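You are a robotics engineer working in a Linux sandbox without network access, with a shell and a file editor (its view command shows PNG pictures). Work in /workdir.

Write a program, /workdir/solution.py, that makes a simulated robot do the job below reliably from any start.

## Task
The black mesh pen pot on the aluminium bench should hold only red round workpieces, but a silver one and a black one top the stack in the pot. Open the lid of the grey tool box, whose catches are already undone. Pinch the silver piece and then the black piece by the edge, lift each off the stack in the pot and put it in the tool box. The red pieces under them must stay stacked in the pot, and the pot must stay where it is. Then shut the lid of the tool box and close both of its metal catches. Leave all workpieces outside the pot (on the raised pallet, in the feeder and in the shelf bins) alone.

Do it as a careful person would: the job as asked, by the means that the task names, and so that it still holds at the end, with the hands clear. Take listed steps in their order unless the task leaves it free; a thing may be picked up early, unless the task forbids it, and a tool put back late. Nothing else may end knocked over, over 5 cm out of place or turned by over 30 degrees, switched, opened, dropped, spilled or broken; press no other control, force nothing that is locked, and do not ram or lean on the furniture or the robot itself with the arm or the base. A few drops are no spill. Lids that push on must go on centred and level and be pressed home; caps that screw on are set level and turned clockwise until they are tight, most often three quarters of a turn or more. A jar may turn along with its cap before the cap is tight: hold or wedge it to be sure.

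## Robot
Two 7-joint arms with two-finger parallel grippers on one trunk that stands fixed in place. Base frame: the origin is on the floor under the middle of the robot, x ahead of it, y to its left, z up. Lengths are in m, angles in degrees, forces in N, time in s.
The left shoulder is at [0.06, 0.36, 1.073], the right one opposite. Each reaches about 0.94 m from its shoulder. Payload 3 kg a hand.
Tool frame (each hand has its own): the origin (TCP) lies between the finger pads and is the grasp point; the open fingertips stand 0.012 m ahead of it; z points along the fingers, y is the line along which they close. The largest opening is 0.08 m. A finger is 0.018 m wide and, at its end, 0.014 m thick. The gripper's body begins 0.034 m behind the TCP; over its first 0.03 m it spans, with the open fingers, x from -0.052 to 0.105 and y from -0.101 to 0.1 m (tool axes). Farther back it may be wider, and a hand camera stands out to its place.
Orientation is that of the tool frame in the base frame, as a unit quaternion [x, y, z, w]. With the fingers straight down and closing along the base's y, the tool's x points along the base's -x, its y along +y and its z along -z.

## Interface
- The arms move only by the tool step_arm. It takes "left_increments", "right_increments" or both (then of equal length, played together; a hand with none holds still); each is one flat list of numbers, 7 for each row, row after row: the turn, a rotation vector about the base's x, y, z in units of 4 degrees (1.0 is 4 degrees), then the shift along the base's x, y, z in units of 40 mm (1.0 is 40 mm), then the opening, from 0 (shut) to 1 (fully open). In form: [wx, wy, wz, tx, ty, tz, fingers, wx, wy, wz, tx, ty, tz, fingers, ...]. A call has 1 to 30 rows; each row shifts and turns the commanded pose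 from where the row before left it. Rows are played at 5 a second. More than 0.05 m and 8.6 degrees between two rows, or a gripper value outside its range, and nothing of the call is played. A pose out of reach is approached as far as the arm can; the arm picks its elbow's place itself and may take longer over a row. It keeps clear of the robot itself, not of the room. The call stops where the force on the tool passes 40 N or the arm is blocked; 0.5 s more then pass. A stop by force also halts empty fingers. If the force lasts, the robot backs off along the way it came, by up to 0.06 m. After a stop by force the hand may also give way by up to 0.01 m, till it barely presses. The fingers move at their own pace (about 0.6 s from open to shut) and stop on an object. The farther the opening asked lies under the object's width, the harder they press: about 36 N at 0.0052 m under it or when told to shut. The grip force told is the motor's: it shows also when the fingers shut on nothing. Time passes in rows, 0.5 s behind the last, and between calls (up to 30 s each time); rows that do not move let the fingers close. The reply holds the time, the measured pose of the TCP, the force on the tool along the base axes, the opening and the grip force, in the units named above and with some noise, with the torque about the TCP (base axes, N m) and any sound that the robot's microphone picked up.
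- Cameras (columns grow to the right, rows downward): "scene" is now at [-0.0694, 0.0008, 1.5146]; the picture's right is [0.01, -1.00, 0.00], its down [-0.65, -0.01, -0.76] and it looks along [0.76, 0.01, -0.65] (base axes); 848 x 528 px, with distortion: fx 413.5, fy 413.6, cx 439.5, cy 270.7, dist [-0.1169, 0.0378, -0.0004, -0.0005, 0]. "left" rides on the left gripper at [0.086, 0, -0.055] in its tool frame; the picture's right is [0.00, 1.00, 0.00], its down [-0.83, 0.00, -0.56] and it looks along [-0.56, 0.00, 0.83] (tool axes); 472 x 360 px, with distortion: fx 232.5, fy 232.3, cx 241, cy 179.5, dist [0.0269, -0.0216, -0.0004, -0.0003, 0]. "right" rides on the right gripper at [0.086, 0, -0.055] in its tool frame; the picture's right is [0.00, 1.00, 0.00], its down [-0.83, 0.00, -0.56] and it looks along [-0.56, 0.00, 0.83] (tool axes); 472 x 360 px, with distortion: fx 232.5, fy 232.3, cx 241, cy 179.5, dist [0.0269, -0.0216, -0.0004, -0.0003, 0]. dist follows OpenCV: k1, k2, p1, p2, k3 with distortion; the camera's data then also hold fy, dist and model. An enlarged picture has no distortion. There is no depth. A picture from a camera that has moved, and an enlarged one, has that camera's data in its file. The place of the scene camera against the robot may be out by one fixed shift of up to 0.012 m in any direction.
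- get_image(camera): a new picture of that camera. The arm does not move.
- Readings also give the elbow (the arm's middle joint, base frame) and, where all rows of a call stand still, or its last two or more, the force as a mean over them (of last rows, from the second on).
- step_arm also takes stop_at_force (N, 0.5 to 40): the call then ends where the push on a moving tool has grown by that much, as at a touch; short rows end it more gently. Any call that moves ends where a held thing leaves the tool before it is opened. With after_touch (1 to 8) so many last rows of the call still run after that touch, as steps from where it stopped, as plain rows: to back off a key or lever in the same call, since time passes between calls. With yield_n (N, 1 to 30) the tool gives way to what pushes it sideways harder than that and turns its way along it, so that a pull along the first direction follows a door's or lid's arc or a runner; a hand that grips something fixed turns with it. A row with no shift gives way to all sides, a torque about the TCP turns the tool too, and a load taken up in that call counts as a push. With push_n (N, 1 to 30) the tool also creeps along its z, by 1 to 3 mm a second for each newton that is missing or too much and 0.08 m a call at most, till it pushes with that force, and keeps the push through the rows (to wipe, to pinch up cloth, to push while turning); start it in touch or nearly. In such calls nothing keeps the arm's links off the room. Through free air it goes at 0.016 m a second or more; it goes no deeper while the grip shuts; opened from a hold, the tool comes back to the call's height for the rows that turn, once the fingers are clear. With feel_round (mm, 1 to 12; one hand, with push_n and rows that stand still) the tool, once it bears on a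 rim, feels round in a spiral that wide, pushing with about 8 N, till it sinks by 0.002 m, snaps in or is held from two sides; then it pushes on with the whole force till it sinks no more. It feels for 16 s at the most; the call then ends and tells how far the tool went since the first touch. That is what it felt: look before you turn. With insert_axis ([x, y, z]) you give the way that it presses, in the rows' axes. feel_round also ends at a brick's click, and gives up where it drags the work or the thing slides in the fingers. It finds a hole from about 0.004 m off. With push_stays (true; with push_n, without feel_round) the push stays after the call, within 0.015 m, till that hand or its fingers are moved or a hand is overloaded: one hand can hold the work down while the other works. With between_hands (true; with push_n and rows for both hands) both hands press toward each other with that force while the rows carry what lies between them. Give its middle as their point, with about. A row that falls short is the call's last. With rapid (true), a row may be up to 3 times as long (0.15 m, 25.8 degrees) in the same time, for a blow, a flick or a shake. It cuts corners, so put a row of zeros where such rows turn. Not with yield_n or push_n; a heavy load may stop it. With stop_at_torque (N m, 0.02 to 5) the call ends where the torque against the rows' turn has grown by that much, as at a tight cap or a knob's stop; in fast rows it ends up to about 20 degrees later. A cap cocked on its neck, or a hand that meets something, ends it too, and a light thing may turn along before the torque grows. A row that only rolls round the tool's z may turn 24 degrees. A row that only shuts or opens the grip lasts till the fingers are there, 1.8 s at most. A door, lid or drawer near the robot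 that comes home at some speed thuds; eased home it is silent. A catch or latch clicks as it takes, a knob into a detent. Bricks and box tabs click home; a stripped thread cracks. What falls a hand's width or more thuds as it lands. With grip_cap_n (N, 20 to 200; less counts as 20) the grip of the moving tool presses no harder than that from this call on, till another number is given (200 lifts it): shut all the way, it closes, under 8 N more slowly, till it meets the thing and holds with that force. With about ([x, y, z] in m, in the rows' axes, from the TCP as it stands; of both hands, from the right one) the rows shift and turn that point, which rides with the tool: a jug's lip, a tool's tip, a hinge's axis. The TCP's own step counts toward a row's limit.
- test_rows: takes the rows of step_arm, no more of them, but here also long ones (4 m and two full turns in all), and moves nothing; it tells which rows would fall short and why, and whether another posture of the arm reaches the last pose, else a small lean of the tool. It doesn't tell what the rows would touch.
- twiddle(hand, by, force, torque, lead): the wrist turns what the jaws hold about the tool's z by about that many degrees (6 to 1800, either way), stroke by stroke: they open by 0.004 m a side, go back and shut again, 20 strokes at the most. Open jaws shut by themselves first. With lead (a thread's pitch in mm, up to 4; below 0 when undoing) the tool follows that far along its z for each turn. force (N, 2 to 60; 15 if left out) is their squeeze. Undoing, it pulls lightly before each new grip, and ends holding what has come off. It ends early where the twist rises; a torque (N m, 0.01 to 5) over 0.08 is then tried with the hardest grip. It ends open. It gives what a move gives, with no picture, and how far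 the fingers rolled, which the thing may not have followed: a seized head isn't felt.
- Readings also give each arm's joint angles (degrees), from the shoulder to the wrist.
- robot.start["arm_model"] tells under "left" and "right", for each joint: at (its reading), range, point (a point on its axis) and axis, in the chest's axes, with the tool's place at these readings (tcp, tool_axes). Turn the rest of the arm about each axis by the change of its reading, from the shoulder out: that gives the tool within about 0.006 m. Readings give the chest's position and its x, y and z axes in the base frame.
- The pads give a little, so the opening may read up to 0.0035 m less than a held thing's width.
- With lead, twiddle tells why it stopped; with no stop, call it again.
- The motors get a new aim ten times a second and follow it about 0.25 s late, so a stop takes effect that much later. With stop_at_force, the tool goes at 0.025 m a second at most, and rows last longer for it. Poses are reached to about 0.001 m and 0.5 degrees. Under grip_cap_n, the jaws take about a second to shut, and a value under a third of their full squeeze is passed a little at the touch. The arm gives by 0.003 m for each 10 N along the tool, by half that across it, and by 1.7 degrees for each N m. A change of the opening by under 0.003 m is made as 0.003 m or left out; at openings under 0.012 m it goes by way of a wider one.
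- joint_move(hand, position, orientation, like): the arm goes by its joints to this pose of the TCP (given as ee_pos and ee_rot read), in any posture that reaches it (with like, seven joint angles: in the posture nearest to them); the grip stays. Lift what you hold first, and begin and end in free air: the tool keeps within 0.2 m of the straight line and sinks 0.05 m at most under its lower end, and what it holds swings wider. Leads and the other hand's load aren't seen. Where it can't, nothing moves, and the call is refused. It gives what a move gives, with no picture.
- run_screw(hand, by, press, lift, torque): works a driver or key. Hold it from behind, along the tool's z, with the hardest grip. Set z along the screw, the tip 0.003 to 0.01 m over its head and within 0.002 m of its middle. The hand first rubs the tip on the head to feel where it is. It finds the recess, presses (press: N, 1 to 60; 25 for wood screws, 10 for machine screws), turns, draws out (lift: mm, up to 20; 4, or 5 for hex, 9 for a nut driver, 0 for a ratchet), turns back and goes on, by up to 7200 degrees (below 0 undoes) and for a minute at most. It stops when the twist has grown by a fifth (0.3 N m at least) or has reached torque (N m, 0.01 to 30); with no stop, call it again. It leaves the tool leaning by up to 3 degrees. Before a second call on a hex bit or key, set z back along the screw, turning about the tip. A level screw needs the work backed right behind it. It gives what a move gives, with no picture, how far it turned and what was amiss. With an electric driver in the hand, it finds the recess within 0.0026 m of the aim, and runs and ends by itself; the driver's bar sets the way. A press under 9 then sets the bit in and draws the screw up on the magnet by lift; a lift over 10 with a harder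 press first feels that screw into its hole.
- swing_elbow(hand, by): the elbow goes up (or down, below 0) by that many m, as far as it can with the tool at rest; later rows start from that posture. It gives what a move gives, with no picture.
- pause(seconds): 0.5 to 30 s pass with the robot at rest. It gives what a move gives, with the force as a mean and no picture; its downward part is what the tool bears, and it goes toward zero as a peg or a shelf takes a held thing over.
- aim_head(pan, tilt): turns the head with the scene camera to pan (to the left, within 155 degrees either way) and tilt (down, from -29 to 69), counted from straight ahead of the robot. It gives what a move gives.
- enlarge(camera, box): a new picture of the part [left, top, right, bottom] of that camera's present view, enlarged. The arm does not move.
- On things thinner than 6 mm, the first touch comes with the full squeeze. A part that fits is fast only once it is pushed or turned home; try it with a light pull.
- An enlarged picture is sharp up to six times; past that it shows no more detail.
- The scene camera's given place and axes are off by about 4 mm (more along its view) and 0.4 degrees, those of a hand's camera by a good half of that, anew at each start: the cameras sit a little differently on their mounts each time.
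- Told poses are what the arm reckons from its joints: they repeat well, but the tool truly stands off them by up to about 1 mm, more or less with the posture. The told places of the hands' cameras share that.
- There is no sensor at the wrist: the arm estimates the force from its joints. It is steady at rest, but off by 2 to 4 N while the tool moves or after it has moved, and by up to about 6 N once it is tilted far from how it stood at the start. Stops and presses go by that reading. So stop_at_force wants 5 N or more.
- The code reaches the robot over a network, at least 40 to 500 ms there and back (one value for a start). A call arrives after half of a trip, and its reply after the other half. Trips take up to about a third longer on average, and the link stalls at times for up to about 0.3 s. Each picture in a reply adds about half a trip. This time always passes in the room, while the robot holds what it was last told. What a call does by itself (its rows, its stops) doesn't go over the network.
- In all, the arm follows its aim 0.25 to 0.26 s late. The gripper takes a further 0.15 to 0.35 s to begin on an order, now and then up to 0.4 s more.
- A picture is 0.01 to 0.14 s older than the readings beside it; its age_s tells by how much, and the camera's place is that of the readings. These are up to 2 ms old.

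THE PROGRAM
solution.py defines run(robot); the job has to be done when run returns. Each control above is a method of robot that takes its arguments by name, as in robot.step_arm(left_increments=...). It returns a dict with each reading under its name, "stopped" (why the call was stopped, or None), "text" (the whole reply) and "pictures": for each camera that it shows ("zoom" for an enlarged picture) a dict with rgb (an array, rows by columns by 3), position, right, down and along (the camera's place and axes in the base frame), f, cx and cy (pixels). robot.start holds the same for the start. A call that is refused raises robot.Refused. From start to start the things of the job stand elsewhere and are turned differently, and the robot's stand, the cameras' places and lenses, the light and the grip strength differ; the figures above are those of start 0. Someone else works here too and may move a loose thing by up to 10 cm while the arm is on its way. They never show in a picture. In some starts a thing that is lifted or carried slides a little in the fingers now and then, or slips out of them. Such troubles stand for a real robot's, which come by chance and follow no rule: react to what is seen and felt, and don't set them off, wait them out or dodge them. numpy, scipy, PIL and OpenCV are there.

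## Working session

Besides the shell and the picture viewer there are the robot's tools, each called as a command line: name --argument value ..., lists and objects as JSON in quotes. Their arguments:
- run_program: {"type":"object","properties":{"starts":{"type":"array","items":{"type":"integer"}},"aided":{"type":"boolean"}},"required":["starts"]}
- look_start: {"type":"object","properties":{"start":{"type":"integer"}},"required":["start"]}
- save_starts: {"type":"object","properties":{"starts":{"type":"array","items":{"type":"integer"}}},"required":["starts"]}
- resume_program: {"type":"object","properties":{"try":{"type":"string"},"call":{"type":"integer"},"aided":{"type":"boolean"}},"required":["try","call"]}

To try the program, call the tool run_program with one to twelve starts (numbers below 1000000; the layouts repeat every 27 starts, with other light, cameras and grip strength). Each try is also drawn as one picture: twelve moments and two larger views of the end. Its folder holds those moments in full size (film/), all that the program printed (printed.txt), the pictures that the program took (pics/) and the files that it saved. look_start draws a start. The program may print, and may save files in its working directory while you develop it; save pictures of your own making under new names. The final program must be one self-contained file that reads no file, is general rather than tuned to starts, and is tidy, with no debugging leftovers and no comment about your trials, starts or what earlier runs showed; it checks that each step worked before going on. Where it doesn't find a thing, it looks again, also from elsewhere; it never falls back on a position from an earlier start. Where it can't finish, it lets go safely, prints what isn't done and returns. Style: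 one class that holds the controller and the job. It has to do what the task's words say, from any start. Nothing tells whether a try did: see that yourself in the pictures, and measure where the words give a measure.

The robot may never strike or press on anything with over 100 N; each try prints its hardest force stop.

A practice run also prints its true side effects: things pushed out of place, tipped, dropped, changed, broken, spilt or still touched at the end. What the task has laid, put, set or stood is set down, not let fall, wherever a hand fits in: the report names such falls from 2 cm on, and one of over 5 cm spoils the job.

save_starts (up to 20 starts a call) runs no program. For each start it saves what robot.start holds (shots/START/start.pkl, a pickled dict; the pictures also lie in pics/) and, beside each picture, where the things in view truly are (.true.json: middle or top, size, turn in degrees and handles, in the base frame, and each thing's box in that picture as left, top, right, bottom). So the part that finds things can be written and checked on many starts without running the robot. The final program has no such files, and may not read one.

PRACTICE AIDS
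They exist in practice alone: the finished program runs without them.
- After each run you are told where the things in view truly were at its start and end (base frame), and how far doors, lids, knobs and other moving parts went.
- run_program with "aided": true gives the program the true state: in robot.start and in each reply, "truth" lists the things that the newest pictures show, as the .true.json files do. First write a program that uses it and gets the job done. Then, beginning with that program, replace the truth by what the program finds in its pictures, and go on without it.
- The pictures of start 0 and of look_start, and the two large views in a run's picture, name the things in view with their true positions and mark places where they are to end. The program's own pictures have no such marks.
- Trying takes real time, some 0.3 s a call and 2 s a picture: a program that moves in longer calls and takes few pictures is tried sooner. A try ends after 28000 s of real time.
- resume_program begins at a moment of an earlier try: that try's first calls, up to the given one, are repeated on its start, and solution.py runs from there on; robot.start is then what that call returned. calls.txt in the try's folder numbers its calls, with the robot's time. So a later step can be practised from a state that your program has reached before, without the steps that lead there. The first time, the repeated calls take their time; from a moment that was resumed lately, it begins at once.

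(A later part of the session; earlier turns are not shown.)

```bash
cd /workdir; ls; ls src; wc -l src/*; cat build.sh; cat src/00_head* src/10_init* src/20_scene*
```

```text
build.sh
dev_tail.py
devbase.py
fing.py
job.py
meas.py
mont.py
pan.py
percdev.py
pics
plandev.py
replay.py
runs
shots
solution.py
src
start0
summ.py
survdev.py
t1.py
t2.py
v
00_head.py
10_init.py
20_scene.py
30_see.py
40_arm.py
50_routes.py
60_move.py
70_look.py
80_job.py
  115 src/00_head.py
   26 src/10_init.py
  129 src/20_scene.py
  217 src/30_see.py
  235 src/40_arm.py
  100 src/50_routes.py
   64 src/60_move.py
  102 src/70_look.py
   94 src/80_job.py
 1082 total
#!/bin/bash
# build.sh [dev|real|final]
cd /workdir; cat src/[0-9]*.py > solution.py
[ "$1" = dev ] && cat dev_tail.py >> solution.py
[ "$1" = real ] && sed 's/^OVERRIDE = True/OVERRIDE = False/' dev_tail.py >> solution.py
python3 -c "import ast;ast.parse(open('/workdir/solution.py').read())" && wc -l solution.py
"""Move the silver and the black workpiece from the pen pot into the tool box.

The program keeps one estimate of the scene (box, lid, pot, bench height and the mounting errors
of the cameras) and updates it by fitting the outlines of the things to every picture.  Each step
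is chosen from many ways to do it, by the reach of the arms and their distance from all things.

Box frame: origin on the bench under the box's middle, u from the catches to the hinge, v along
the hinge, z up.  Lengths are in metres and angles in degrees.
"""
import itertools
from types import SimpleNamespace as Record

import cv2
import numpy as np
from scipy.sparse.csgraph import dijkstra
from scipy.spatial.transform import Rotation

HANDS = ('left', 'right')
EX, EY, EZ = np.eye(3)

# The bench, and how high the other things near the job stand on it.
BENCH_HEIGHT, CLUTTER_HEIGHT = 0.78, 0.07
WORK_MIDDLE, WORK_REACH = (0.6, 0.0), 0.45

# Tool box.
HALF_U, HALF_V, RIM, WALL = 0.100, 0.200, 0.123, 0.003
LID_FOOT, LID_TOP, LID_OPEN = 0.124, 0.177, 105.0
HINGE = np.array([0.104, 0.0, 0.124])
TAB = np.array([-0.1055, 0.0, 0.1295])
TAB_WIDTH = 0.070
LID_KNOBS = ((0, TAB_WIDTH / 2), (0.112, 0.018), (-0.112, 0.018))
HANDLE_TOP = 0.209
CATCH_PIVOT = np.array([-0.1026, 0.112, 0.092])
CATCH_OPEN, CATCH_LENGTH, CATCH_HALF, CATCH_FACE, CATCH_LIP = 100.0, 0.047, 0.019, 0.0075, 0.0125

# Control box with the colour tester and the feeder, from the foot of its green key.
GREEN_KEY, BLUE_KEY, STOP_COLLAR = np.array([(0, 0, 0.058), (0, -0.041, 0.058), (0.005, -0.093, 0.056)])
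PANEL_BLOCKS = [((-0.065, -0.14, 0), (0.07, 0.22, 0.063)), ((-0.03, -0.125, 0), (0.035, 0.085, 0.105)),
                ((0.07, -0.14, 0), (0.21, 0.34, 0.08)), ((0.125, 0.125, 0), (0.2, 0.2, 0.215))]

# Pen pot and workpieces; the stack stands on an eraser.
POT_RADIUS, POT_HEIGHT, WIRE = 0.040, 0.098, 0.0018
PIECE_RADIUS, PIECE_HEIGHT, STACK_FOOT = 0.020, 0.0225, 0.0155
STACK = ('red', 'red', 'red', 'black', 'silver')
GRIP_DEPTH = {'silver': 0.014, 'black': 0.0065}

# Gripper, in the tool frame.
FULL_WIDTH = 0.080
FINGERTIP = np.array([0.009, 0.014, 0.012])
FINGER_EDGES = (((0.0088, 0.0093, -0.005), (0.0088, 0.0091, 0.011), EY),
                ((0.008, 0.0074, -0.006), (-0.008, 0.0074, -0.006), EY),
                ((0.0088, 0.001, 0.0098), (0.0088, 0.008, 0.0098), EZ),
                ((-0.0088, 0.001, -0.005), (-0.0088, 0.007, -0.005), -EZ))
DOWN = np.diag([-1.0, 1.0, -1.0])
HAND_BALLS = np.array(
    [(0, y, z, r) for y in np.linspace(-0.08, 0.08, 8) for z, r in ((-0.057, 0.023), (-0.085, 0.026))]
    + [(x, y, -0.044, 0.011) for x in (-0.011, 0.011) for y in np.linspace(-0.092, 0.092, 11)]
    + [(0, y, z, 0.018) for y in (-0.088, 0.088) for z in (-0.07, -0.105)]
    + [(-0.038, y, z, 0.016) for y in (-0.007, 0.007) for z in (-0.052, -0.069)]
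    + [(0.088, 0, -0.064, 0.023), (0.062, 0, -0.079, 0.013), (0.04, 0, -0.088, 0.013)]
    + [(x, y * side, -0.128, r) for x, y, r in ((-0.03, 0.03, 0.033), (-0.048, 0.052, 0.027)) for side in (-1, 1)]
    + [(0, 0, -0.125, 0.047), (0, 0, -0.16, 0.047), (0, 0, -0.2, 0.055), (0, 0, -0.245, 0.055)])
HAND_HULL = np.array([(0, -0.06, -0.075, 0.055), (0, 0.06, -0.075, 0.055), (0, 0, -0.01, 0.05),
                      (0.08, 0, -0.07, 0.035), (0, 0, -0.14, 0.07), (0, 0, -0.23, 0.06)])

# Trunk and arms.
MAST_BALLS = np.array([(-0.12, 0, z, 0.09) for z in np.arange(0.8, 1.6, 0.12)])
REST_POINT = np.array([0.33, 0.46, 1.30])
ELBOW_STRETCHED = 36.0
ROW_TIME, ROW_SHIFT, ROW_TURN, MOST_ROWS = 0.2, 0.04, 4.0, 30

# Places in the estimate: box x, y, yaw; lid angle; catch angles; bench height; pot x, y;
# the stack's offset in the pot; a loose piece; the control box; shift and turn of each camera and of one view.
BOX, LID, CATCHES, BENCH = [0, 1, 2], 3, [4, 5], 6
POT, LEAN, PIECE, PANEL = [7, 8], [9, 10], [11, 12, 13], [14, 15, 16]
CAMERA = {name: list(range(17 + 6 * i, 23 + 6 * i)) for i, name in enumerate(('scene', *HANDS))}
VIEW = list(range(35, 41))


def turn(axis, degrees):
    """Rotation matrices about unit axes; broadcasts over leading dimensions."""
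    angle = np.radians(np.asarray(degrees, float))[..., None, None]
    cross = np.cross(np.eye(3), np.asarray(axis, float)[..., None, :])
    return np.eye(3) + np.sin(angle) * cross + (1 - np.cos(angle)) * (cross @ cross)


def turn_between(start, end):
    """Rotation vectors (radians) that carry one orientation into the other."""
    change = end @ np.swapaxes(start, -1, -2)
    return Rotation.from_matrix(change.reshape(-1, 3, 3)).as_rotvec().reshape(change.shape[:-1])


def length(vectors):
    return np.sqrt((np.asarray(vectors) ** 2).sum(-1))


def unit(vectors):
    return vectors / np.maximum(length(vectors), 1e-9)[..., None]


def apply(matrices, vectors):
    return (matrices @ np.asarray(vectors, float)[..., None])[..., 0]


def place_balls(shape, point, axes):
    """Balls (x, y, z, radius) that are given in the tool frame, at one or many tool poses."""
    centres = shape[:, :3] @ np.swapaxes(axes, -1, -2) + point[..., None, :]
    return np.concatenate([centres, np.broadcast_to(shape[:, 3:], centres.shape[:-1] + (1,))], -1)


def shortfall(value, enough):
    """A cost that grows from 0 to 1 as a value falls from enough to nothing."""
    return np.maximum(1 - value / enough, 0) ** 2


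class Job:
    """The controller of both arms, and the job that it does."""

    class Trouble(Exception):
        """A step did not go as planned."""

    def __init__(self, robot):
        self.robot = robot
        self.reading = robot.start
        self.arms = {hand: self.read_arm(hand) for hand in HANDS}
        self.way_out = dict.fromkeys(HANDS)
        self.opening = dict.fromkeys(HANDS, FULL_WIDTH)
        self.held = dict.fromkeys(HANDS)
        self.state = np.zeros(VIEW[-1] + 1)
        self.spread = np.eye(len(self.state)) * 1e-8
        self.state[BENCH] = BENCH_HEIGHT
        self.state[CATCHES] = CATCH_OPEN
        self.loosen([BENCH], 0.003)
        self.loosen(CAMERA['scene'], [0.007] * 3 + [0.4] * 3)
        for hand in HANDS:
            self.loosen(CAMERA[hand], [0.002, 0.002, 0.003] + [0.25] * 3)
        self.box_found = self.pot_found = self.panel_found = False
        self.stacked = len(STACK)
        self.stowed = {}
        self.rest = {hand: self.rest_posture(hand) for hand in HANDS}

    # ------------------------------------------------------------------ the scene's geometry

    def frame(self, part, state=None, angle=None):
        """Orientation and origin of a part in the base frame, at its estimated or a given angle."""
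        state = self.state if state is None else state
        if part in ('pot', 'stack'):
            return np.eye(3), np.append(state[POT] + state[LEAN] * (part == 'stack'), state[BENCH])
        x, y, yaw = state[{'piece': PIECE, 'panel': PANEL}.get(part, BOX)]
        axes, origin = turn(EZ, yaw), np.array([x, y, state[BENCH]])
        if part == 'lid':
            swing = turn(EY, state[LID] if angle is None else angle)
            return axes @ swing, origin + apply(axes, HINGE - apply(swing, HINGE))
        if part in CATCHES:
            return axes @ turn(-EY, state[part]), origin + axes @ self.catch_pivot(part)
        return axes, origin

    @staticmethod
    def catch_pivot(catch):
        return CATCH_PIVOT * [1, 1 if catch == CATCHES[0] else -1, 1]

    def locate(self, part, points, state=None, angle=None):
        """Points given in a part's frame, in the base frame."""
        axes, origin = self.frame(part, state, angle)
        return apply(axes, points) + origin

    @staticmethod
    def solids():
        """The tool box as blocks: {part: [(low corner, high corner), ...]}."""
        def shell(low, high, plate):
            u, v = HALF_U, HALF_V
            return [((-u, -v, plate), (u, v, plate + WALL)),
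                    ((-u, -v, low), (WALL - u, v, high)), ((u - WALL, -v, low), (u, v, high)),
                    ((-u, -v, low), (u, WALL - v, high)), ((-u, v - WALL, low), (u, v, high))]
        knobs = [((-HALF_U - 0.009, v - half, LID_FOOT), (-HALF_U, v + half, LID_FOOT + 0.011))
                 for v, half in LID_KNOBS]
        handle = [((-0.006, -0.082, LID_TOP), (0.006, 0.082, HANDLE_TOP))]
        catch = [((-CATCH_FACE, -CATCH_HALF, 0), (0.002 - CATCH_FACE, CATCH_HALF, CATCH_LENGTH)),
                 ((-CATCH_LIP, -CATCH_HALF, CATCH_LENGTH - 0.002), (0, CATCH_HALF, CATCH_LENGTH))]
        return {'body': shell(0, RIM, 0), 'lid': shell(LID_FOOT, LID_TOP, LID_TOP - WALL) + knobs + handle,
                CATCHES[0]: catch, CATCHES[1]: catch}

    @staticmethod
    def line(part, start, end, bright=(0, 0, 0), spacing=0.012):
        """Marks along a straight edge; `bright` points to its brighter side, where that is known."""
        start, end = np.array(start, float), np.array(end, float)
        count = max(3, int(length(end - start) / spacing))
        points = start + ((np.arange(count) + 1) / (count + 1))[:, None] * (end - start)
        return Record(part=part, points=points, along=np.tile(unit(end - start), (count, 1)),
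                      bright=np.tile(np.array(bright, float), (count, 1)))

    @staticmethod
    def ring(part, radius, height, outward=0.0, upward=0.0):
        """Marks round a level circle, brighter `outward` and `upward` where that is known."""
        spokes = apply(turn(EZ, np.arange(0, 360, 10)), EX)
        return Record(part=part, points=radius * spokes + height * EZ, along=np.cross(EZ, spokes),
                      bright=outward * spokes + upward * EZ)

    def rectangle(self, part, inset, height, outward=0.0, upward=0.0):
        corners = np.array([(-1, -1, 0), (1, -1, 0), (1, 1, 0), (-1, 1, 0)]) * [HALF_U - inset, HALF_V - inset, 0]
        return [self.line(part, a + height * EZ, b + height * EZ, outward * unit(a + b) + upward * EZ)
                for a, b in zip(corners, np.roll(corners, -1, axis=0))]

    def body_marks(self):
        shut = self.state[LID] < 2
        marks = self.rectangle('body', 0, 0, upward=-1)
        marks += self.rectangle('body', 0, RIM + 0.0005, upward=1) if shut else self.rectangle('body', 0.001, RIM)
        for u, v in itertools.product((-HALF_U, HALF_U), (-HALF_V, HALF_V)):
            marks.append(self.line('body', (u, v, 0), (u, v, RIM)))
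        return marks

    def lid_marks(self):
        marks = self.rectangle('lid', 0.0005, LID_TOP - 0.0005)
        if self.state[LID] >= 2:
            marks += self.rectangle('lid', 0.001, LID_FOOT)
        for u, v in itertools.product((-HALF_U, HALF_U), (-HALF_V, HALF_V)):
            marks.append(self.line('lid', (u, v, LID_FOOT), (u, v, LID_TOP)))
        return marks

    def catch_marks(self, catch):
        marks = [self.line(catch, (-CATCH_FACE, v, 0.004), (-CATCH_FACE, v, CATCH_LENGTH), spacing=0.004)
                 for v in (-CATCH_HALF, CATCH_HALF)]
        return marks + [self.line(catch, (u, -CATCH_HALF, z), (u, CATCH_HALF, z), spacing=0.005)
                        for u, z in ((0, CATCH_LENGTH), (-CATCH_FACE, CATCH_LENGTH))]

    def tab_marks(self):
        marks, front, top = [], -HALF_U - 0.009, LID_FOOT + 0.010
        for middle, half in LID_KNOBS:
            marks.append(self.line('lid', (front, middle - half, LID_FOOT + 0.001), (front, middle + half, LID_FOOT + 0.001), spacing=0.006))
            for v in (middle - half, middle + half):
                marks += [self.line('lid', (front, v, LID_FOOT), (front, v, top)), self.line('lid', (front, v, top), (-HALF_U, v, top))]
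        return marks

    def front_marks(self, shot):
        return self.tab_marks() + self.catch_marks(CATCHES[0]) + self.catch_marks(CATCHES[1])

    def box_marks(self, shot):
        return self.body_marks() + self.lid_marks() + self.front_marks(shot)

    def pot_marks(self, shot):
        """The pot's wire rim and foot, and the outline of the stack, as a camera sees them."""
        eye = shot.eye - self.frame('pot')[1]
        marks = [self.ring('pot', POT_RADIUS, 0.001, outward=1)]
        for side in (-1, 1):
            rim = self.ring('pot', POT_RADIUS - WIRE, POT_HEIGHT - WIRE)
            rim.bright = side * unit(np.cross(rim.along, eye - rim.points))
            rim.points = rim.points + WIRE * rim.bright
            marks.append(rim)
        near = marks[0].bright @ unit(eye * [1, 1, 0]) > -0.1
        marks[0] = Record(part='pot', points=marks[0].points[near], along=marks[0].along[near], bright=marks[0].bright[near])
        return marks + self.piece_marks('stack', eye, self.stack_top(), STACK[self.stacked - 1])

    def piece_marks(self, part, eye, top, colour):
        """The outline of an upright piece, seen from a place in its part's frame."""
        marks = [self.ring(part, PIECE_RADIUS - 0.0003, top - 0.0003, outward={'silver': -1, 'black': 1}.get(colour, 0)),
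                 self.ring(part, PIECE_RADIUS, top - PIECE_HEIGHT)]
        grazing = np.degrees(np.arccos(min(PIECE_RADIUS / length(eye[:2]), 1)))
        for edge in PIECE_RADIUS * apply(turn(EZ, [-grazing, grazing]), unit(eye * [1, 1, 0])):
            marks.append(self.line(part, edge + (top - PIECE_HEIGHT) * EZ, edge + top * EZ, spacing=0.004))
        return marks

    def finger_marks(self, shot):
        """The edges of the fingertips, which tie a hand's camera to its tool."""
        marks = []
        for side in (-1, 1):
            for start, end, bright in FINGER_EDGES:
                ends = (np.array([start, end]) + shot.width / 2 * EY) * [1, side, 1]
                marks.append(self.line('tool', *ends, np.multiply(bright, [1, side, 1]), spacing=0.0015))
        return marks
```

```bash
cd /workdir; cat src/30_see* src/40_arm*
```

```text
    # ------------------------------------------------------------------ pictures

    def read_picture(self, camera, picture):
        rgb = picture['rgb'].astype(np.float32)
        return Record(camera=camera, eye=np.array(picture['position']), rgb=cv2.GaussianBlur(rgb, (0, 0), 1.0),
                      axes=np.array([picture[key] for key in ('right', 'down', 'along')]),
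                      focal=np.array([picture['f'], picture.get('fy', picture['f'])]),
                      centre=np.array([picture['cx'], picture['cy']]), dist=picture.get('dist', np.zeros(5)),
                      shade=np.log(cv2.GaussianBlur(rgb.mean(2), (0, 0), 0.8) + 25),
                      robot=np.concatenate([self.own_balls(hand, camera) for hand in HANDS]),
                      tool=self.pose(camera) if camera in HANDS else None, width=self.reading.get(camera + '_width'))

    def project(self, shot, points, state=None):
        """Pixels of points in the base frame, and whether they lie in the picture."""
        state = self.state if state is None else state
        error = state[CAMERA[shot.camera]] + state[VIEW]
        local = (points - shot.eye) @ shot.axes.T - error[:3]
        local = local - np.cross(np.radians(error[3:]), local)
        x, y = np.moveaxis(np.clip(local[..., :2] / np.maximum(local[..., 2:], 0.01), -1.6, 1.6), -1, 0)
        k1, k2, p1, p2, k3 = shot.dist
        r2 = x * x + y * y
        scale = 1 + r2 * (k1 + r2 * (k2 + r2 * k3))
        pixels = np.stack([x * scale + 2 * p1 * x * y + p2 * (r2 + 2 * x * x),
                           y * scale + 2 * p2 * x * y + p1 * (r2 + 2 * y * y)], -1) * shot.focal + shot.centre
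        inside = ((pixels > 3) & (pixels < np.array(shot.shade.shape[::-1]) - 4)).all(-1)
        return pixels, inside & (local[..., 2] > 0.02) & (r2 < 2.4)

    @staticmethod
    def sample(image, pixels):
        pixels = np.asarray(pixels, np.float32)
        values = cv2.remap(image, pixels.reshape(len(pixels), -1, 2), None, cv2.INTER_LINEAR,
                           borderMode=cv2.BORDER_REPLICATE)
        return values.reshape(pixels.shape[:-1] + image.shape[2:])

    def tint(self, shot, points, channels):
        """How far some colour channels outweigh the others at points (rows, columns, 3)."""
        pixels, inside = self.project(shot, points)
        rgb = self.sample(shot.rgb, pixels)
        excess = rgb[..., channels].min(-1) - np.delete(rgb, channels, -1).max(-1)
        return inside * np.maximum(excess, 0) / (rgb.sum(-1) + 30)

    def unhidden(self, shot, points):
        """Which points are hidden neither by the robot nor by the box or the stack."""
        rays = unit(shot.eye - points)
        reach = length(shot.eye - points)[:, None]
        starts = points + 0.003 * rays
        balls = shot.robot
        if self.pot_found:
            heights = np.arange(STACK_FOOT, self.stack_top(), 0.004)
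            heights = np.clip(heights, 0, self.stack_top() - 0.9 * PIECE_RADIUS)
            balls = np.vstack([balls, np.c_[self.locate('stack', np.outer(heights, EZ)),
                                            np.full(len(heights), 0.97 * PIECE_RADIUS)]])
        offsets = balls[None, :, :3] - starts[:, None]
        depth = np.clip((offsets * rays[:, None]).sum(-1), 0, reach)
        clear = (length(offsets - depth[..., None] * rays[:, None]) > balls[:, 3]).all(1)
        for part, blocks in self.solids().items() if self.box_found else ():
            axes, origin = self.frame(part)
            hits = (np.array(blocks) - ((starts - origin) @ axes)[:, None, None]) / (rays @ axes + 1e-9)[:, None, None]
            enter, leave = hits.min(2).max(-1), hits.max(2).min(-1)
            clear &= ~((leave > np.maximum(enter, 0)) & (enter < reach)).any(1)
        return clear

    def mark_points(self, shot, marks, state=None):
        """Points, edge directions and bright sides of marks, in the base frame."""
        frames = {part: shot.tool[::-1] if part == 'tool' else self.frame(part, state)
                  for part in {mark.part for mark in marks}}
        return (np.vstack([m.points @ frames[m.part][0].T + frames[m.part][1] for m in marks]),
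                np.vstack([m.along @ frames[m.part][0].T for m in marks]),
                np.vstack([m.bright @ frames[m.part][0].T for m in marks]))

    def edge_profiles(self, shot, marks, reach):
        """Edge strength across each visible mark, `reach` pixels to either side."""
        points, along, bright = self.mark_points(shot, marks)
        pixels, seen = self.project(shot, points)
        if marks[0].part != 'tool':
            seen &= self.unhidden(shot, points)
        index = np.flatnonzero(seen)
        if not len(index):
            return None
        tangent = unit(self.project(shot, points + 0.001 * along)[0] - pixels)[index]
        normal = tangent @ [[0, 1], [-1, 0]]
        side = np.sign(((self.project(shot, points + 0.001 * bright)[0] - pixels)[index] * normal).sum(-1))[:, None]
        steps = np.arange(-np.ceil(reach) - 1, np.ceil(reach) + 1.1, 0.5)
        strip = (pixels[index, None, None] + steps[:, None, None] * normal[:, None, None]
                 + np.arange(-2, 3)[:, None] * tangent[:, None, None])
        profile = self.sample(shot.shade, strip).mean(-1)
        slope = profile[:, 4:] - profile[:, :-4]
        return Record(index=index, pixels=pixels[index], normal=normal, steps=steps[2:-2],
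                      strength=np.where(side == 0, np.abs(slope), np.maximum(side * slope, 0)),
                      scale=shot.focal[0] / length(points[index] - shot.eye))

    def find_edges(self, shot, marks, reach):
        """For each visible mark, the offset (pixels) and the contrast of the edge that suits it best."""
        edges = self.edge_profiles(shot, marks, reach)
        if edges is None:
            return None
        before, here, after = edges.strength[:, :-2], edges.strength[:, 1:-1], edges.strength[:, 2:]
        peaks = np.where((here > before) & (here >= after), here, 0)
        best = np.argmax(np.sqrt(peaks) * np.exp(-(edges.steps[1:-1] / reach) ** 2), axis=1)
        pick = np.arange(len(best)), best
        bend = np.minimum(before[pick] - 2 * here[pick] + after[pick], -1e-6)
        edges.offset = edges.steps[1:-1][best] + np.clip(0.25 * (before[pick] - after[pick]) / bend, -0.25, 0.25)
        edges.contrast = np.clip((peaks[pick] - 0.015) / 0.04, 0, 1)
        return edges

    def agreement(self, shots, outline):
        """How many marks of `outline(shot)` have an edge in their place, and how many are visible."""
        matched = total = 0.0
        for shot in shots:
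            edges = self.find_edges(shot, outline(shot), 4)
            if edges is not None:
                matched += (edges.contrast * np.exp(-(edges.offset / (1.2 + 0.001 * edges.scale)) ** 2)).sum()
                total += len(edges.index)
        return matched, total

    def loosen(self, places, spread):
        """Forget what is known of some entries of the estimate, beyond the given spread."""
        self.spread[places, :] = 0
        self.spread[:, places] = 0
        self.spread[places, places] = np.square(spread)

    def refine(self, shot, marks, slack=0.006):
        """Update the estimate from one picture (a robust, iterated Kalman step on the edges)."""
        self.state[VIEW] = 0
        self.loosen(VIEW, [1e-6] * 6 if marks[0].part == 'tool' else [0.0004] * 3 + [0.06] * 3)
        prior, prior_weight = self.state.copy(), np.linalg.inv(self.spread)
        others = [i for name in CAMERA if name != shot.camera for i in CAMERA[name]]
        free = [i for i in range(len(prior)) if i not in others]
        scale = shot.focal[0] / length(self.mark_points(shot, marks)[0] - shot.eye).min()
        weight = prior_weight
        for reach in np.geomspace(np.clip(slack * scale, 3, 25), 2.5, 6):
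            edges = self.find_edges(shot, marks, reach)
            if edges is None:
                break
            slopes = np.zeros((len(edges.index), len(prior)))
            for i in free:
                nudged = self.state + 1e-4 * np.eye(len(prior))[i]
                pixels = self.project(shot, self.mark_points(shot, marks, nudged)[0][edges.index], nudged)[0]
                slopes[:, i] = ((pixels - edges.pixels) * edges.normal).sum(-1) / 1e-4
            noise = 1.0 + (0.0002 if marks[0].part == 'tool' else 0.0015) * edges.scale
            step = np.zeros(len(prior))
            for tolerance in np.array([1.0, 0.5, 0.3, 0.3]) * reach:
                trust = edges.contrast / (1 + ((edges.offset - slopes @ step) / tolerance) ** 2) ** 2 / noise ** 2
                weight = prior_weight + slopes.T @ (trust[:, None] * slopes)
                step = np.linalg.solve(weight, slopes.T @ (trust * edges.offset) + prior_weight @ (prior - self.state))
            self.state += step
        self.spread = np.linalg.inv(weight)
        self.state[VIEW] = 0

    def scan(self, shot, marks, shifts, blur):
        """How well the marks meet edges in a picture when they are moved by each of the shifts."""
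        points, along, bright = self.mark_points(shot, marks)
        points = points + shifts[:, None]
        pixels, inside = self.project(shot, points)
        normal = unit(self.project(shot, points + 0.001 * along)[0] - pixels) @ [[0, 1], [-1, 0]]
        side = np.sign(((self.project(shot, points + 0.001 * bright)[0] - pixels) * normal).sum(-1))
        shade = cv2.GaussianBlur(shot.shade, (0, 0), blur)
        slopes = np.dstack([cv2.Sobel(shade, -1, *order, scale=blur / 4) for order in ((1, 0), (0, 1))])
        across = (self.sample(slopes, pixels) * normal).sum(-1)
        return (np.tanh(4 * np.where(side == 0, np.abs(across), side * across)) * inside).mean(1)

    def top_view(self, shot, image, grid, height):
        """A picture drawn onto a level plane, and where the camera sees that plane."""
        points = np.dstack([grid, np.full(grid.shape[:2], self.state[BENCH] + height)])
        pixels, inside = self.project(shot, points)
        return self.sample(image, pixels), inside

    def search_box(self, shots, centre, reach, yaws):
        """Likely poses of the box, from the votes of its level edges over a grid of places."""
        cell, border = 0.005, 66
        count = int(reach / cell)
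        ticks = np.arange(-count - border, count + border + 1) * cell
        grid = np.dstack(np.meshgrid(centre[0] + ticks, centre[1] + ticks))
        places = grid[border:-border, border:-border]

        def gather(image, points):
            cells = np.rint(points[:, :2] / cell).astype(int) + border
            return sum(image[j:j + 2 * count + 1, i:i + 2 * count + 1] for i, j in cells)

        level = self.state.copy()
        level[BOX], level[BENCH] = 0, 0
        shut = self.state[LID] < 2
        marks = self.body_marks() + self.lid_marks()
        if shut:
            marks += [self.line('lid', (0.007 * side, -0.07, HANDLE_TOP - 0.006), (0.007 * side, 0.07, HANDLE_TOP - 0.006),
                                side * EX, spacing=0.006) for side in (-1, 1)]
        marks = [self.mark_points(None, [mark], level) for mark in marks]
        marks = [mark for mark in marks if abs(mark[1][0, 2]) < 0.05]
        plain_height = LID_TOP if shut else RIM
        plain = np.array([(u, v, 0) for u in (-0.075, -0.05, 0.05, 0.075) for v in np.linspace(-0.17, 0.17, 9)])
        votes = np.zeros((len(yaws),) + places.shape[:2], np.float32)
        for shot in shots:
            slopes = {}
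            for height in {round(points[0, 2], 3) for points, _, _ in marks} | {plain_height}:
                view, inside = self.top_view(shot, shot.shade, grid, height)
                slopes[height] = [cv2.Sobel(view, -1, *order, scale=0.25) * inside for order in ((1, 0), (0, 1))]
            rough = cv2.blur(np.minimum(np.hypot(*slopes[plain_height]) / np.float32(0.1), 1), (3, 3))
            for vote, axes in zip(votes, turn(EZ, yaws)):
                vote -= (2.0 if shut else 0.5) * gather(rough, plain @ axes.T)
                for points, along, bright in marks:
                    tangent, normal = np.float32(axes @ along[0]), np.float32(axes @ np.cross(along[0], EZ))
                    slope_x, slope_y = slopes[round(points[0, 2], 3)]
                    across = normal[0] * slope_x + normal[1] * slope_y
                    side = float(np.sign((axes @ bright[0]) @ normal - bright[0, 2]))
                    edge = side * across / 2 if side else np.abs(across)
                    edge = np.clip(10 * (edge - np.abs(tangent[0] * slope_x + tangent[1] * slope_y)), 0, 1)
                    total = gather(cv2.dilate(edge, np.ones((3, 3))), points[::2] @ axes.T)
                    if bright[0, 2]:
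                        total *= (shot.eye[:2] - places - (axes @ points[0])[:2]) @ normal[:2] > 0
                    vote += total
        poses = []
        for _ in range(3):
            k, j, i = np.unravel_index(np.argmax(votes), votes.shape)
            poses.append(np.append(places[j, i], yaws[k]))
            votes[np.abs((yaws - yaws[k] + 90) % 180 - 90) < 10, max(j - 5, 0):j + 6, max(i - 5, 0):i + 6] = -1e9
        return poses

    # ------------------------------------------------------------------ the arms' geometry

    def read_arm(self, hand):
        model = self.reading['arm_model'][hand]
        chest, origin = np.array(self.reading['chest axes']), np.array(self.reading['chest position'])
        low, high = np.array(model['range'], float).T
        low[3] = max(low[3], ELBOW_STRETCHED)
        return Record(at=np.array(model['at']), low=low, high=high, side=1 if hand == 'left' else -1,
                      points=np.array(model['point']) @ chest + origin, axes=unit(np.array(model['axis']) @ chest),
                      tcp=np.array(model['tcp']) @ chest + origin,
                      tool=Rotation.from_matrix((np.array(model['tool_axes']) @ chest).T).as_matrix())

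    def pose(self, hand):
        return np.array(self.reading[hand + '_ee_pos']), Rotation.from_quat(self.reading[hand + '_ee_rot']).as_matrix()

    def joints(self, hand):
        return np.array(self.reading[hand + '_joint angles'], float)

    def chain(self, hand, joints):
        """TCP, tool axes, and the point and axis of each joint; broadcasts over postures."""
        arm = self.arms[hand]
        rotation, shift = np.broadcast_to(np.eye(3), joints.shape[:-1] + (3, 3)), 0
        points, axes = [], []
        for j in range(7):
            points.append(rotation @ arm.points[j] + shift)
            axes.append(rotation @ arm.axes[j])
            rotation = rotation @ turn(arm.axes[j], joints[..., j] - arm.at[j])
            shift = points[-1] - rotation @ arm.points[j]
        return rotation @ arm.tcp + shift, rotation @ arm.tool, np.stack(points, -2), np.stack(axes, -2)

    def reach(self, hand, joints, point, axes, steps, relax=False):
        """Postures that reach tool poses with the least joint motion, and by how much they miss.

        With `relax`, spare freedom is used to get away from the ends of the joints."""
        arm = self.arms[hand]
        for step in range(steps + 1):
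            tcp, tool, points, joint_axes = self.chain(hand, joints)
            error = np.concatenate([point - tcp, 0.3 * turn_between(tool, axes)], -1)
            if step == steps:
                return joints, length(error)
            rates = np.concatenate([np.cross(joint_axes, tcp[..., None, :] - points), 0.3 * joint_axes], -1)
            jacobian = np.swapaxes(rates, -1, -2)
            drift = np.zeros_like(joints)
            if relax and step < steps - 4:
                drift = 0.008 * (np.maximum(arm.low + 35 - joints, 0) - np.maximum(joints - arm.high + 35, 0))
            wanted = (error - apply(jacobian, drift))[..., None]
            change = np.degrees(drift + (rates @ np.linalg.solve(jacobian @ rates + 2e-4 * np.eye(6), wanted))[..., 0])
            change *= 20 / np.maximum(np.abs(change).max(-1, keepdims=True), 20)
            joints = np.clip(joints + change, arm.low, arm.high)

    def postures(self, hand, points, axes):
        """Several elbow-up postures for each tool pose, in a new first dimension."""
        arm = self.arms[hand]
        wrist = points - 0.2 * axes[..., 2] - arm.points[1]
        bearing = np.degrees(np.arctan2(wrist[..., 1], wrist[..., 0])) * np.sign(arm.axes[0, 2])
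        seeds = np.array([(0, 0, 0, 110, 0, 70, 0), (45, 25, -45, 110, 0, 70, 0), (-45, 25, 45, 110, 0, 70, 0),
                          (70, -25, -70, 110, 0, 70, 0), (-70, -25, 70, 110, 0, 70, 0)], float)
        joints = seeds[:, None] + bearing[:, None] * np.eye(7)[0]
        _, tool, _, joint_axes = self.chain(hand, joints)
        upright = Rotation.from_rotvec(np.cross(tool[..., 2], axes[..., 2]).reshape(-1, 3)).as_matrix()
        tool = upright.reshape(tool.shape) @ tool
        roll = np.arctan2((tool[..., 1] * axes[..., 0]).sum(-1), (tool[..., 0] * axes[..., 0]).sum(-1))
        roll = np.degrees(roll) * np.sign(arm.axes[6] @ arm.tool[:, 2])
        middle = (arm.low[6] + arm.high[6]) / 2
        joints[..., 6] = (roll - middle + 180) % 360 - 180 + middle
        return self.reach(hand, np.clip(joints, arm.low, arm.high), points, axes, 22, relax=True)

    def rest_posture(self, hand):
        """Out of the way at its own side, with the hand's camera on the bench in front."""
        side = self.arms[hand].side
        axes = turn(EZ, -55 * side) @ turn(EY, -15) @ DOWN
        return self.postures(hand, (REST_POINT * [1, side, 1])[None], axes[None])[0][0, 0]

    @staticmethod
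    def finger_balls(point, axes, opening):
        shape = np.array([(0, side * (opening / 2 + y), z, 0.0105) for side in (-1, 1)
                          for y, z in ((0.006, 0.003), (0.012, -0.012), (0.017, -0.027))])
        return place_balls(shape, point, axes)

    def arm_balls(self, hand, points, axes):
        """The links from the base to the wrist as balls (x, y, z, radius)."""
        shoulder, upper, elbow, wrist = (points[..., j, :] for j in (1, 2, 3, 4))
        forearm = axes[..., 4, :] * np.sign((axes[..., 4, :] * (wrist - elbow)).sum(-1))[..., None]
        plate = -self.arms[hand].side * axes[..., 5, :]
        balls = [(shoulder - 0.25 * EZ, 0.09), (shoulder - 0.13 * EZ, 0.075), ((shoulder + upper) / 2, 0.07), (upper, 0.065)]
        balls += [(joint + side * 0.055 * axes[..., j, :], 0.07) for joint, j in ((shoulder, 1), (elbow, 3)) for side in (-1, 1)]
        balls += [(wrist - back * forearm + out * plate, radius) for back, out, radius in
                  ((0.36, 0, 0.066), (0.29, 0, 0.066), (0.22, 0.015, 0.066), (0.16, 0.065, 0.042), (0.11, 0.08, 0.038),
                   (0.06, 0.085, 0.04), (0, 0.075, 0.06), (0, 0.03, 0.058), (0, -0.005, 0.056))]
        return np.stack([np.concatenate([centre, np.full(centre.shape[:-1] + (1,), radius)], -1)
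                         for centre, radius in balls], -2)

    def own_balls(self, hand, camera=None):
        """An arm as it stands; for its own camera, only the fingers and what they hold."""
        point, axes = self.pose(hand)
        balls = [self.finger_balls(point, axes, self.reading[hand + '_width'])]
        if self.held[hand] is not None:
            balls.append(np.append(point + axes @ self.held[hand], 0.023)[None])
        if camera != hand:
            balls += [place_balls(HAND_BALLS, point, axes), self.arm_balls(hand, *self.chain(hand, self.joints(hand))[2:])]
        return np.vstack(balls)

    def stack_top(self):
        return STACK_FOOT + self.stacked * PIECE_HEIGHT

    def gap(self, balls, lid=None, ignore=()):
        """Least distance from a set of balls to the things of the job and the bench."""
        centres = balls[..., :3]
        nearest = np.full(centres.shape[:-1], 1.0) if 'bench' in ignore else centres[..., 2] - self.state[BENCH]
        solids = self.solids() if self.box_found and 'box' not in ignore else {}
        if self.panel_found:
            solids['panel'] = PANEL_BLOCKS
        for part, blocks in solids.items():
            axes, origin = self.frame(part, angle=lid if part == 'lid' else None)
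            local = (centres - origin[..., None, :]) @ axes
            for low, high in blocks:
                x, y, z = (np.maximum(np.maximum(low[k] - local[..., k], local[..., k] - high[k]), 0) for k in range(3))
                nearest = np.minimum(nearest, np.sqrt(x * x + y * y + z * z))
        columns = [(self.locate('body', place), PIECE_RADIUS + 0.008, 2 * PIECE_HEIGHT) for place in self.stowed.values()]
        if self.pot_found and 'pot' not in ignore:
            columns += [(self.frame('pot')[1], POT_RADIUS, POT_HEIGHT), (self.frame('stack')[1], PIECE_RADIUS, self.stack_top())]
        for foot, radius, height in columns:
            nearest = np.minimum(nearest, np.hypot(np.maximum(length(centres[..., :2] - foot[:2]) - radius, 0),
                                                   np.maximum(centres[..., 2] - self.state[BENCH] - height, 0)))
        return (nearest - balls[..., 3]).min(-1)

    def robot_gap(self, hand, balls, other_joints=None):
        """Least distance from a set of balls to the other arm and the head's mast."""
        other = HANDS[hand == 'left']
        tcp, tool, points, axes = self.chain(other, self.rest[other] if other_joints is None else other_joints)
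        others = np.vstack([self.arm_balls(other, points, axes), place_balls(HAND_HULL, tcp, tool), MAST_BALLS])
        nearest = 1.0
        for ball in others:
            nearest = np.minimum(nearest, length(balls[..., :3] - ball[:3]) - ball[3])
        return (nearest - balls[..., 3]).min(-1)

    def lowness(self, balls):
        """How far a set of balls dips towards whatever else stands on the bench round the box."""
        axes, origin = self.frame('body')
        local = (balls[..., :3] - origin) @ axes
        away = length(np.maximum(np.abs(local[..., :2]) - [HALF_U, HALF_V], 0)) + balls[..., 3]
        return np.maximum(np.minimum(away - 0.04, CLUTTER_HEIGHT) - local[..., 2] + balls[..., 3], 0).max(-1)

    # ------------------------------------------------------------------ planning

    def choose(self, route, choices, hands=HANDS):
        """Rank the ways `route(*choice)` of doing a step, each with an arm and its posture."""
        ways = [route(*choice) for choice in choices]
        first = ways[0]
        points, axes = np.array([way.points for way in ways]), np.array([way.axes for way in ways])
        hand_balls = place_balls(HAND_BALLS, points, axes)
        finger_balls = np.array([self.finger_balls(way.points, way.axes, way.opening) for way in ways])
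        gaps = np.minimum(self.gap(hand_balls, first.lid), self.gap(finger_balls, first.lid, first.touches)).min(1)
        costs = np.array([way.cost for way in ways]) + 4 * shortfall(gaps, 0.022)
        costs += 25 * self.lowness(hand_balls).max(1)
        free = np.flatnonzero((gaps > 0.003) & np.isfinite(costs))
        if not len(free):
            return []
        points, axes, plans = points[free], axes[free], []
        for hand in hands:
            arm = self.arms[hand]
            middle = len(first.points) // 2
            joints, miss = self.postures(hand, points[:, middle], axes[:, middle])
            seed, way = np.nonzero(miss < 0.002)
            if not len(way):
                continue
            path = np.repeat(joints[seed, way][:, None], len(first.points), 1)
            miss = np.zeros(path.shape[:2])
            for k in [*range(middle - 1, -1, -1), *range(middle + 1, len(first.points))]:
                path[:, k], miss[:, k] = self.reach(hand, path[:, k + np.sign(middle - k)], points[way, k], axes[way, k], 3)
            margin = np.minimum(path - arm.low, arm.high - path).min((1, 2))
            good = (miss.max(1) < 0.001) & (margin > 3)
            path, margin, way = path[good], margin[good], way[good]
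            if not len(way):
                continue
            tcp, tool, joint_points, joint_axes = self.chain(hand, path)
            links = self.arm_balls(hand, joint_points, joint_axes)[..., 2:, :]
            link_gaps = self.gap(links, first.lid).min(1)
            own_gaps = self.robot_gap(hand, np.concatenate([links, place_balls(HAND_HULL, tcp, tool)], -2)[:, ::2]).min(1)
            total = (costs[free[way]] + 3 * shortfall(margin, 22) + 4 * shortfall(link_gaps, 0.06)
                     + 4 * shortfall(own_gaps, 0.08) + 25 * self.lowness(links[..., 2:, :]).max(1)
                     + 0.002 * np.abs(path[:, 0] - self.joints(hand)).sum(1)
                     + 0.002 * np.abs(np.diff(path, axis=1)).sum((1, 2)))
            plans += [Record(hand=hand, choice=choices[free[way[i]]], path=path[i], cost=total[i], info=(gaps[free[way[i]]]*1e3, link_gaps[i]*1e3, own_gaps[i]*1e3, margin[i]))
                      for i in np.flatnonzero((link_gaps > 0.012) & (own_gaps > 0.02))]
        return sorted(plans, key=lambda plan: plan.cost)

    def posture_gap(self, hand, joints):
        """Least distance of the whole arm from everything, in each of the postures."""
        tcp, tool, points, axes = self.chain(hand, joints)
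        links = self.arm_balls(hand, points, axes)[..., 2:, :]
        balls = [links, place_balls(HAND_BALLS, tcp, tool), self.finger_balls(tcp, tool, self.opening[hand])]
        if self.held[hand] is not None:
            balls.append(place_balls(np.append(self.held[hand], 0.024)[None], tcp, tool))
        hull = np.concatenate([links, place_balls(HAND_HULL, tcp, tool)], -2)
        return np.minimum(self.gap(np.concatenate(balls, -2)),
                          self.robot_gap(hand, hull, self.joints(HANDS[hand == 'left'])))

    def find_path(self, hand, goal):
        """Postures that lead from where the arm is to a goal posture, through free air."""
        start = self.joints(hand)
        ends = np.array([start, goal])
        end_gaps = self.posture_gap(hand, ends)
        nodes = [start, goal, self.rest[hand]]
        seeds = np.array([start, (start + goal) / 2, goal])
        tcp, tool = self.chain(hand, seeds)[:2]
        inward = unit((self.arms[hand].points[1] - tcp) * [1, 1, 0])
        for up, back in ((0.05, 0), (0.12, 0), (0.2, 0.03), (0.3, 0.08), (0.06, 0.1), (0.15, 0.15), (0.4, 0.2)):
            target = tcp + back * inward
            target[:, 2] = np.minimum(target[:, 2] + up, np.maximum(target[:, 2], REST_POINT[2]))
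            nodes += list(self.reach(hand, seeds, target, tool, 8)[0])
        nodes = np.array(nodes)
        nodes = nodes[(np.arange(len(nodes)) < 2) | (self.posture_gap(hand, nodes) > 0.01)]
        places = self.chain(hand, nodes)[0]
        costs = 0.15 + length(places[:, None] - places) + 0.003 * length(nodes[:, None] - nodes)
        checked = set()
        while True:
            totals, before = dijkstra(costs, indices=0, return_predecessors=True)
            if totals[1] > 500:
                raise self.Trouble('no free path for the arm')
            path = [1]
            while path[0] != 0:
                path.insert(0, before[path[0]])
            legs = set(zip(path, path[1:])) - checked
            if not legs:
                return nodes[path]
            for a, b in legs:
                between = np.linspace(nodes[a], nodes[b], 8 + int(np.abs(nodes[a] - nodes[b]).max() / 2))
                from_ends = length(self.chain(hand, between)[0][:, None] - places[:2])
                wanted = np.minimum((end_gaps - 0.002 + 0.25 * from_ends).min(1), 0.05)
                gaps = self.posture_gap(hand, between)
                lack = (wanted - gaps).max()
                costs[a, b] += 1000 if gaps.min() < min(0.008, end_gaps.min() - 0.002) else 100 * max(lack, 0)
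                checked.add((a, b))
```

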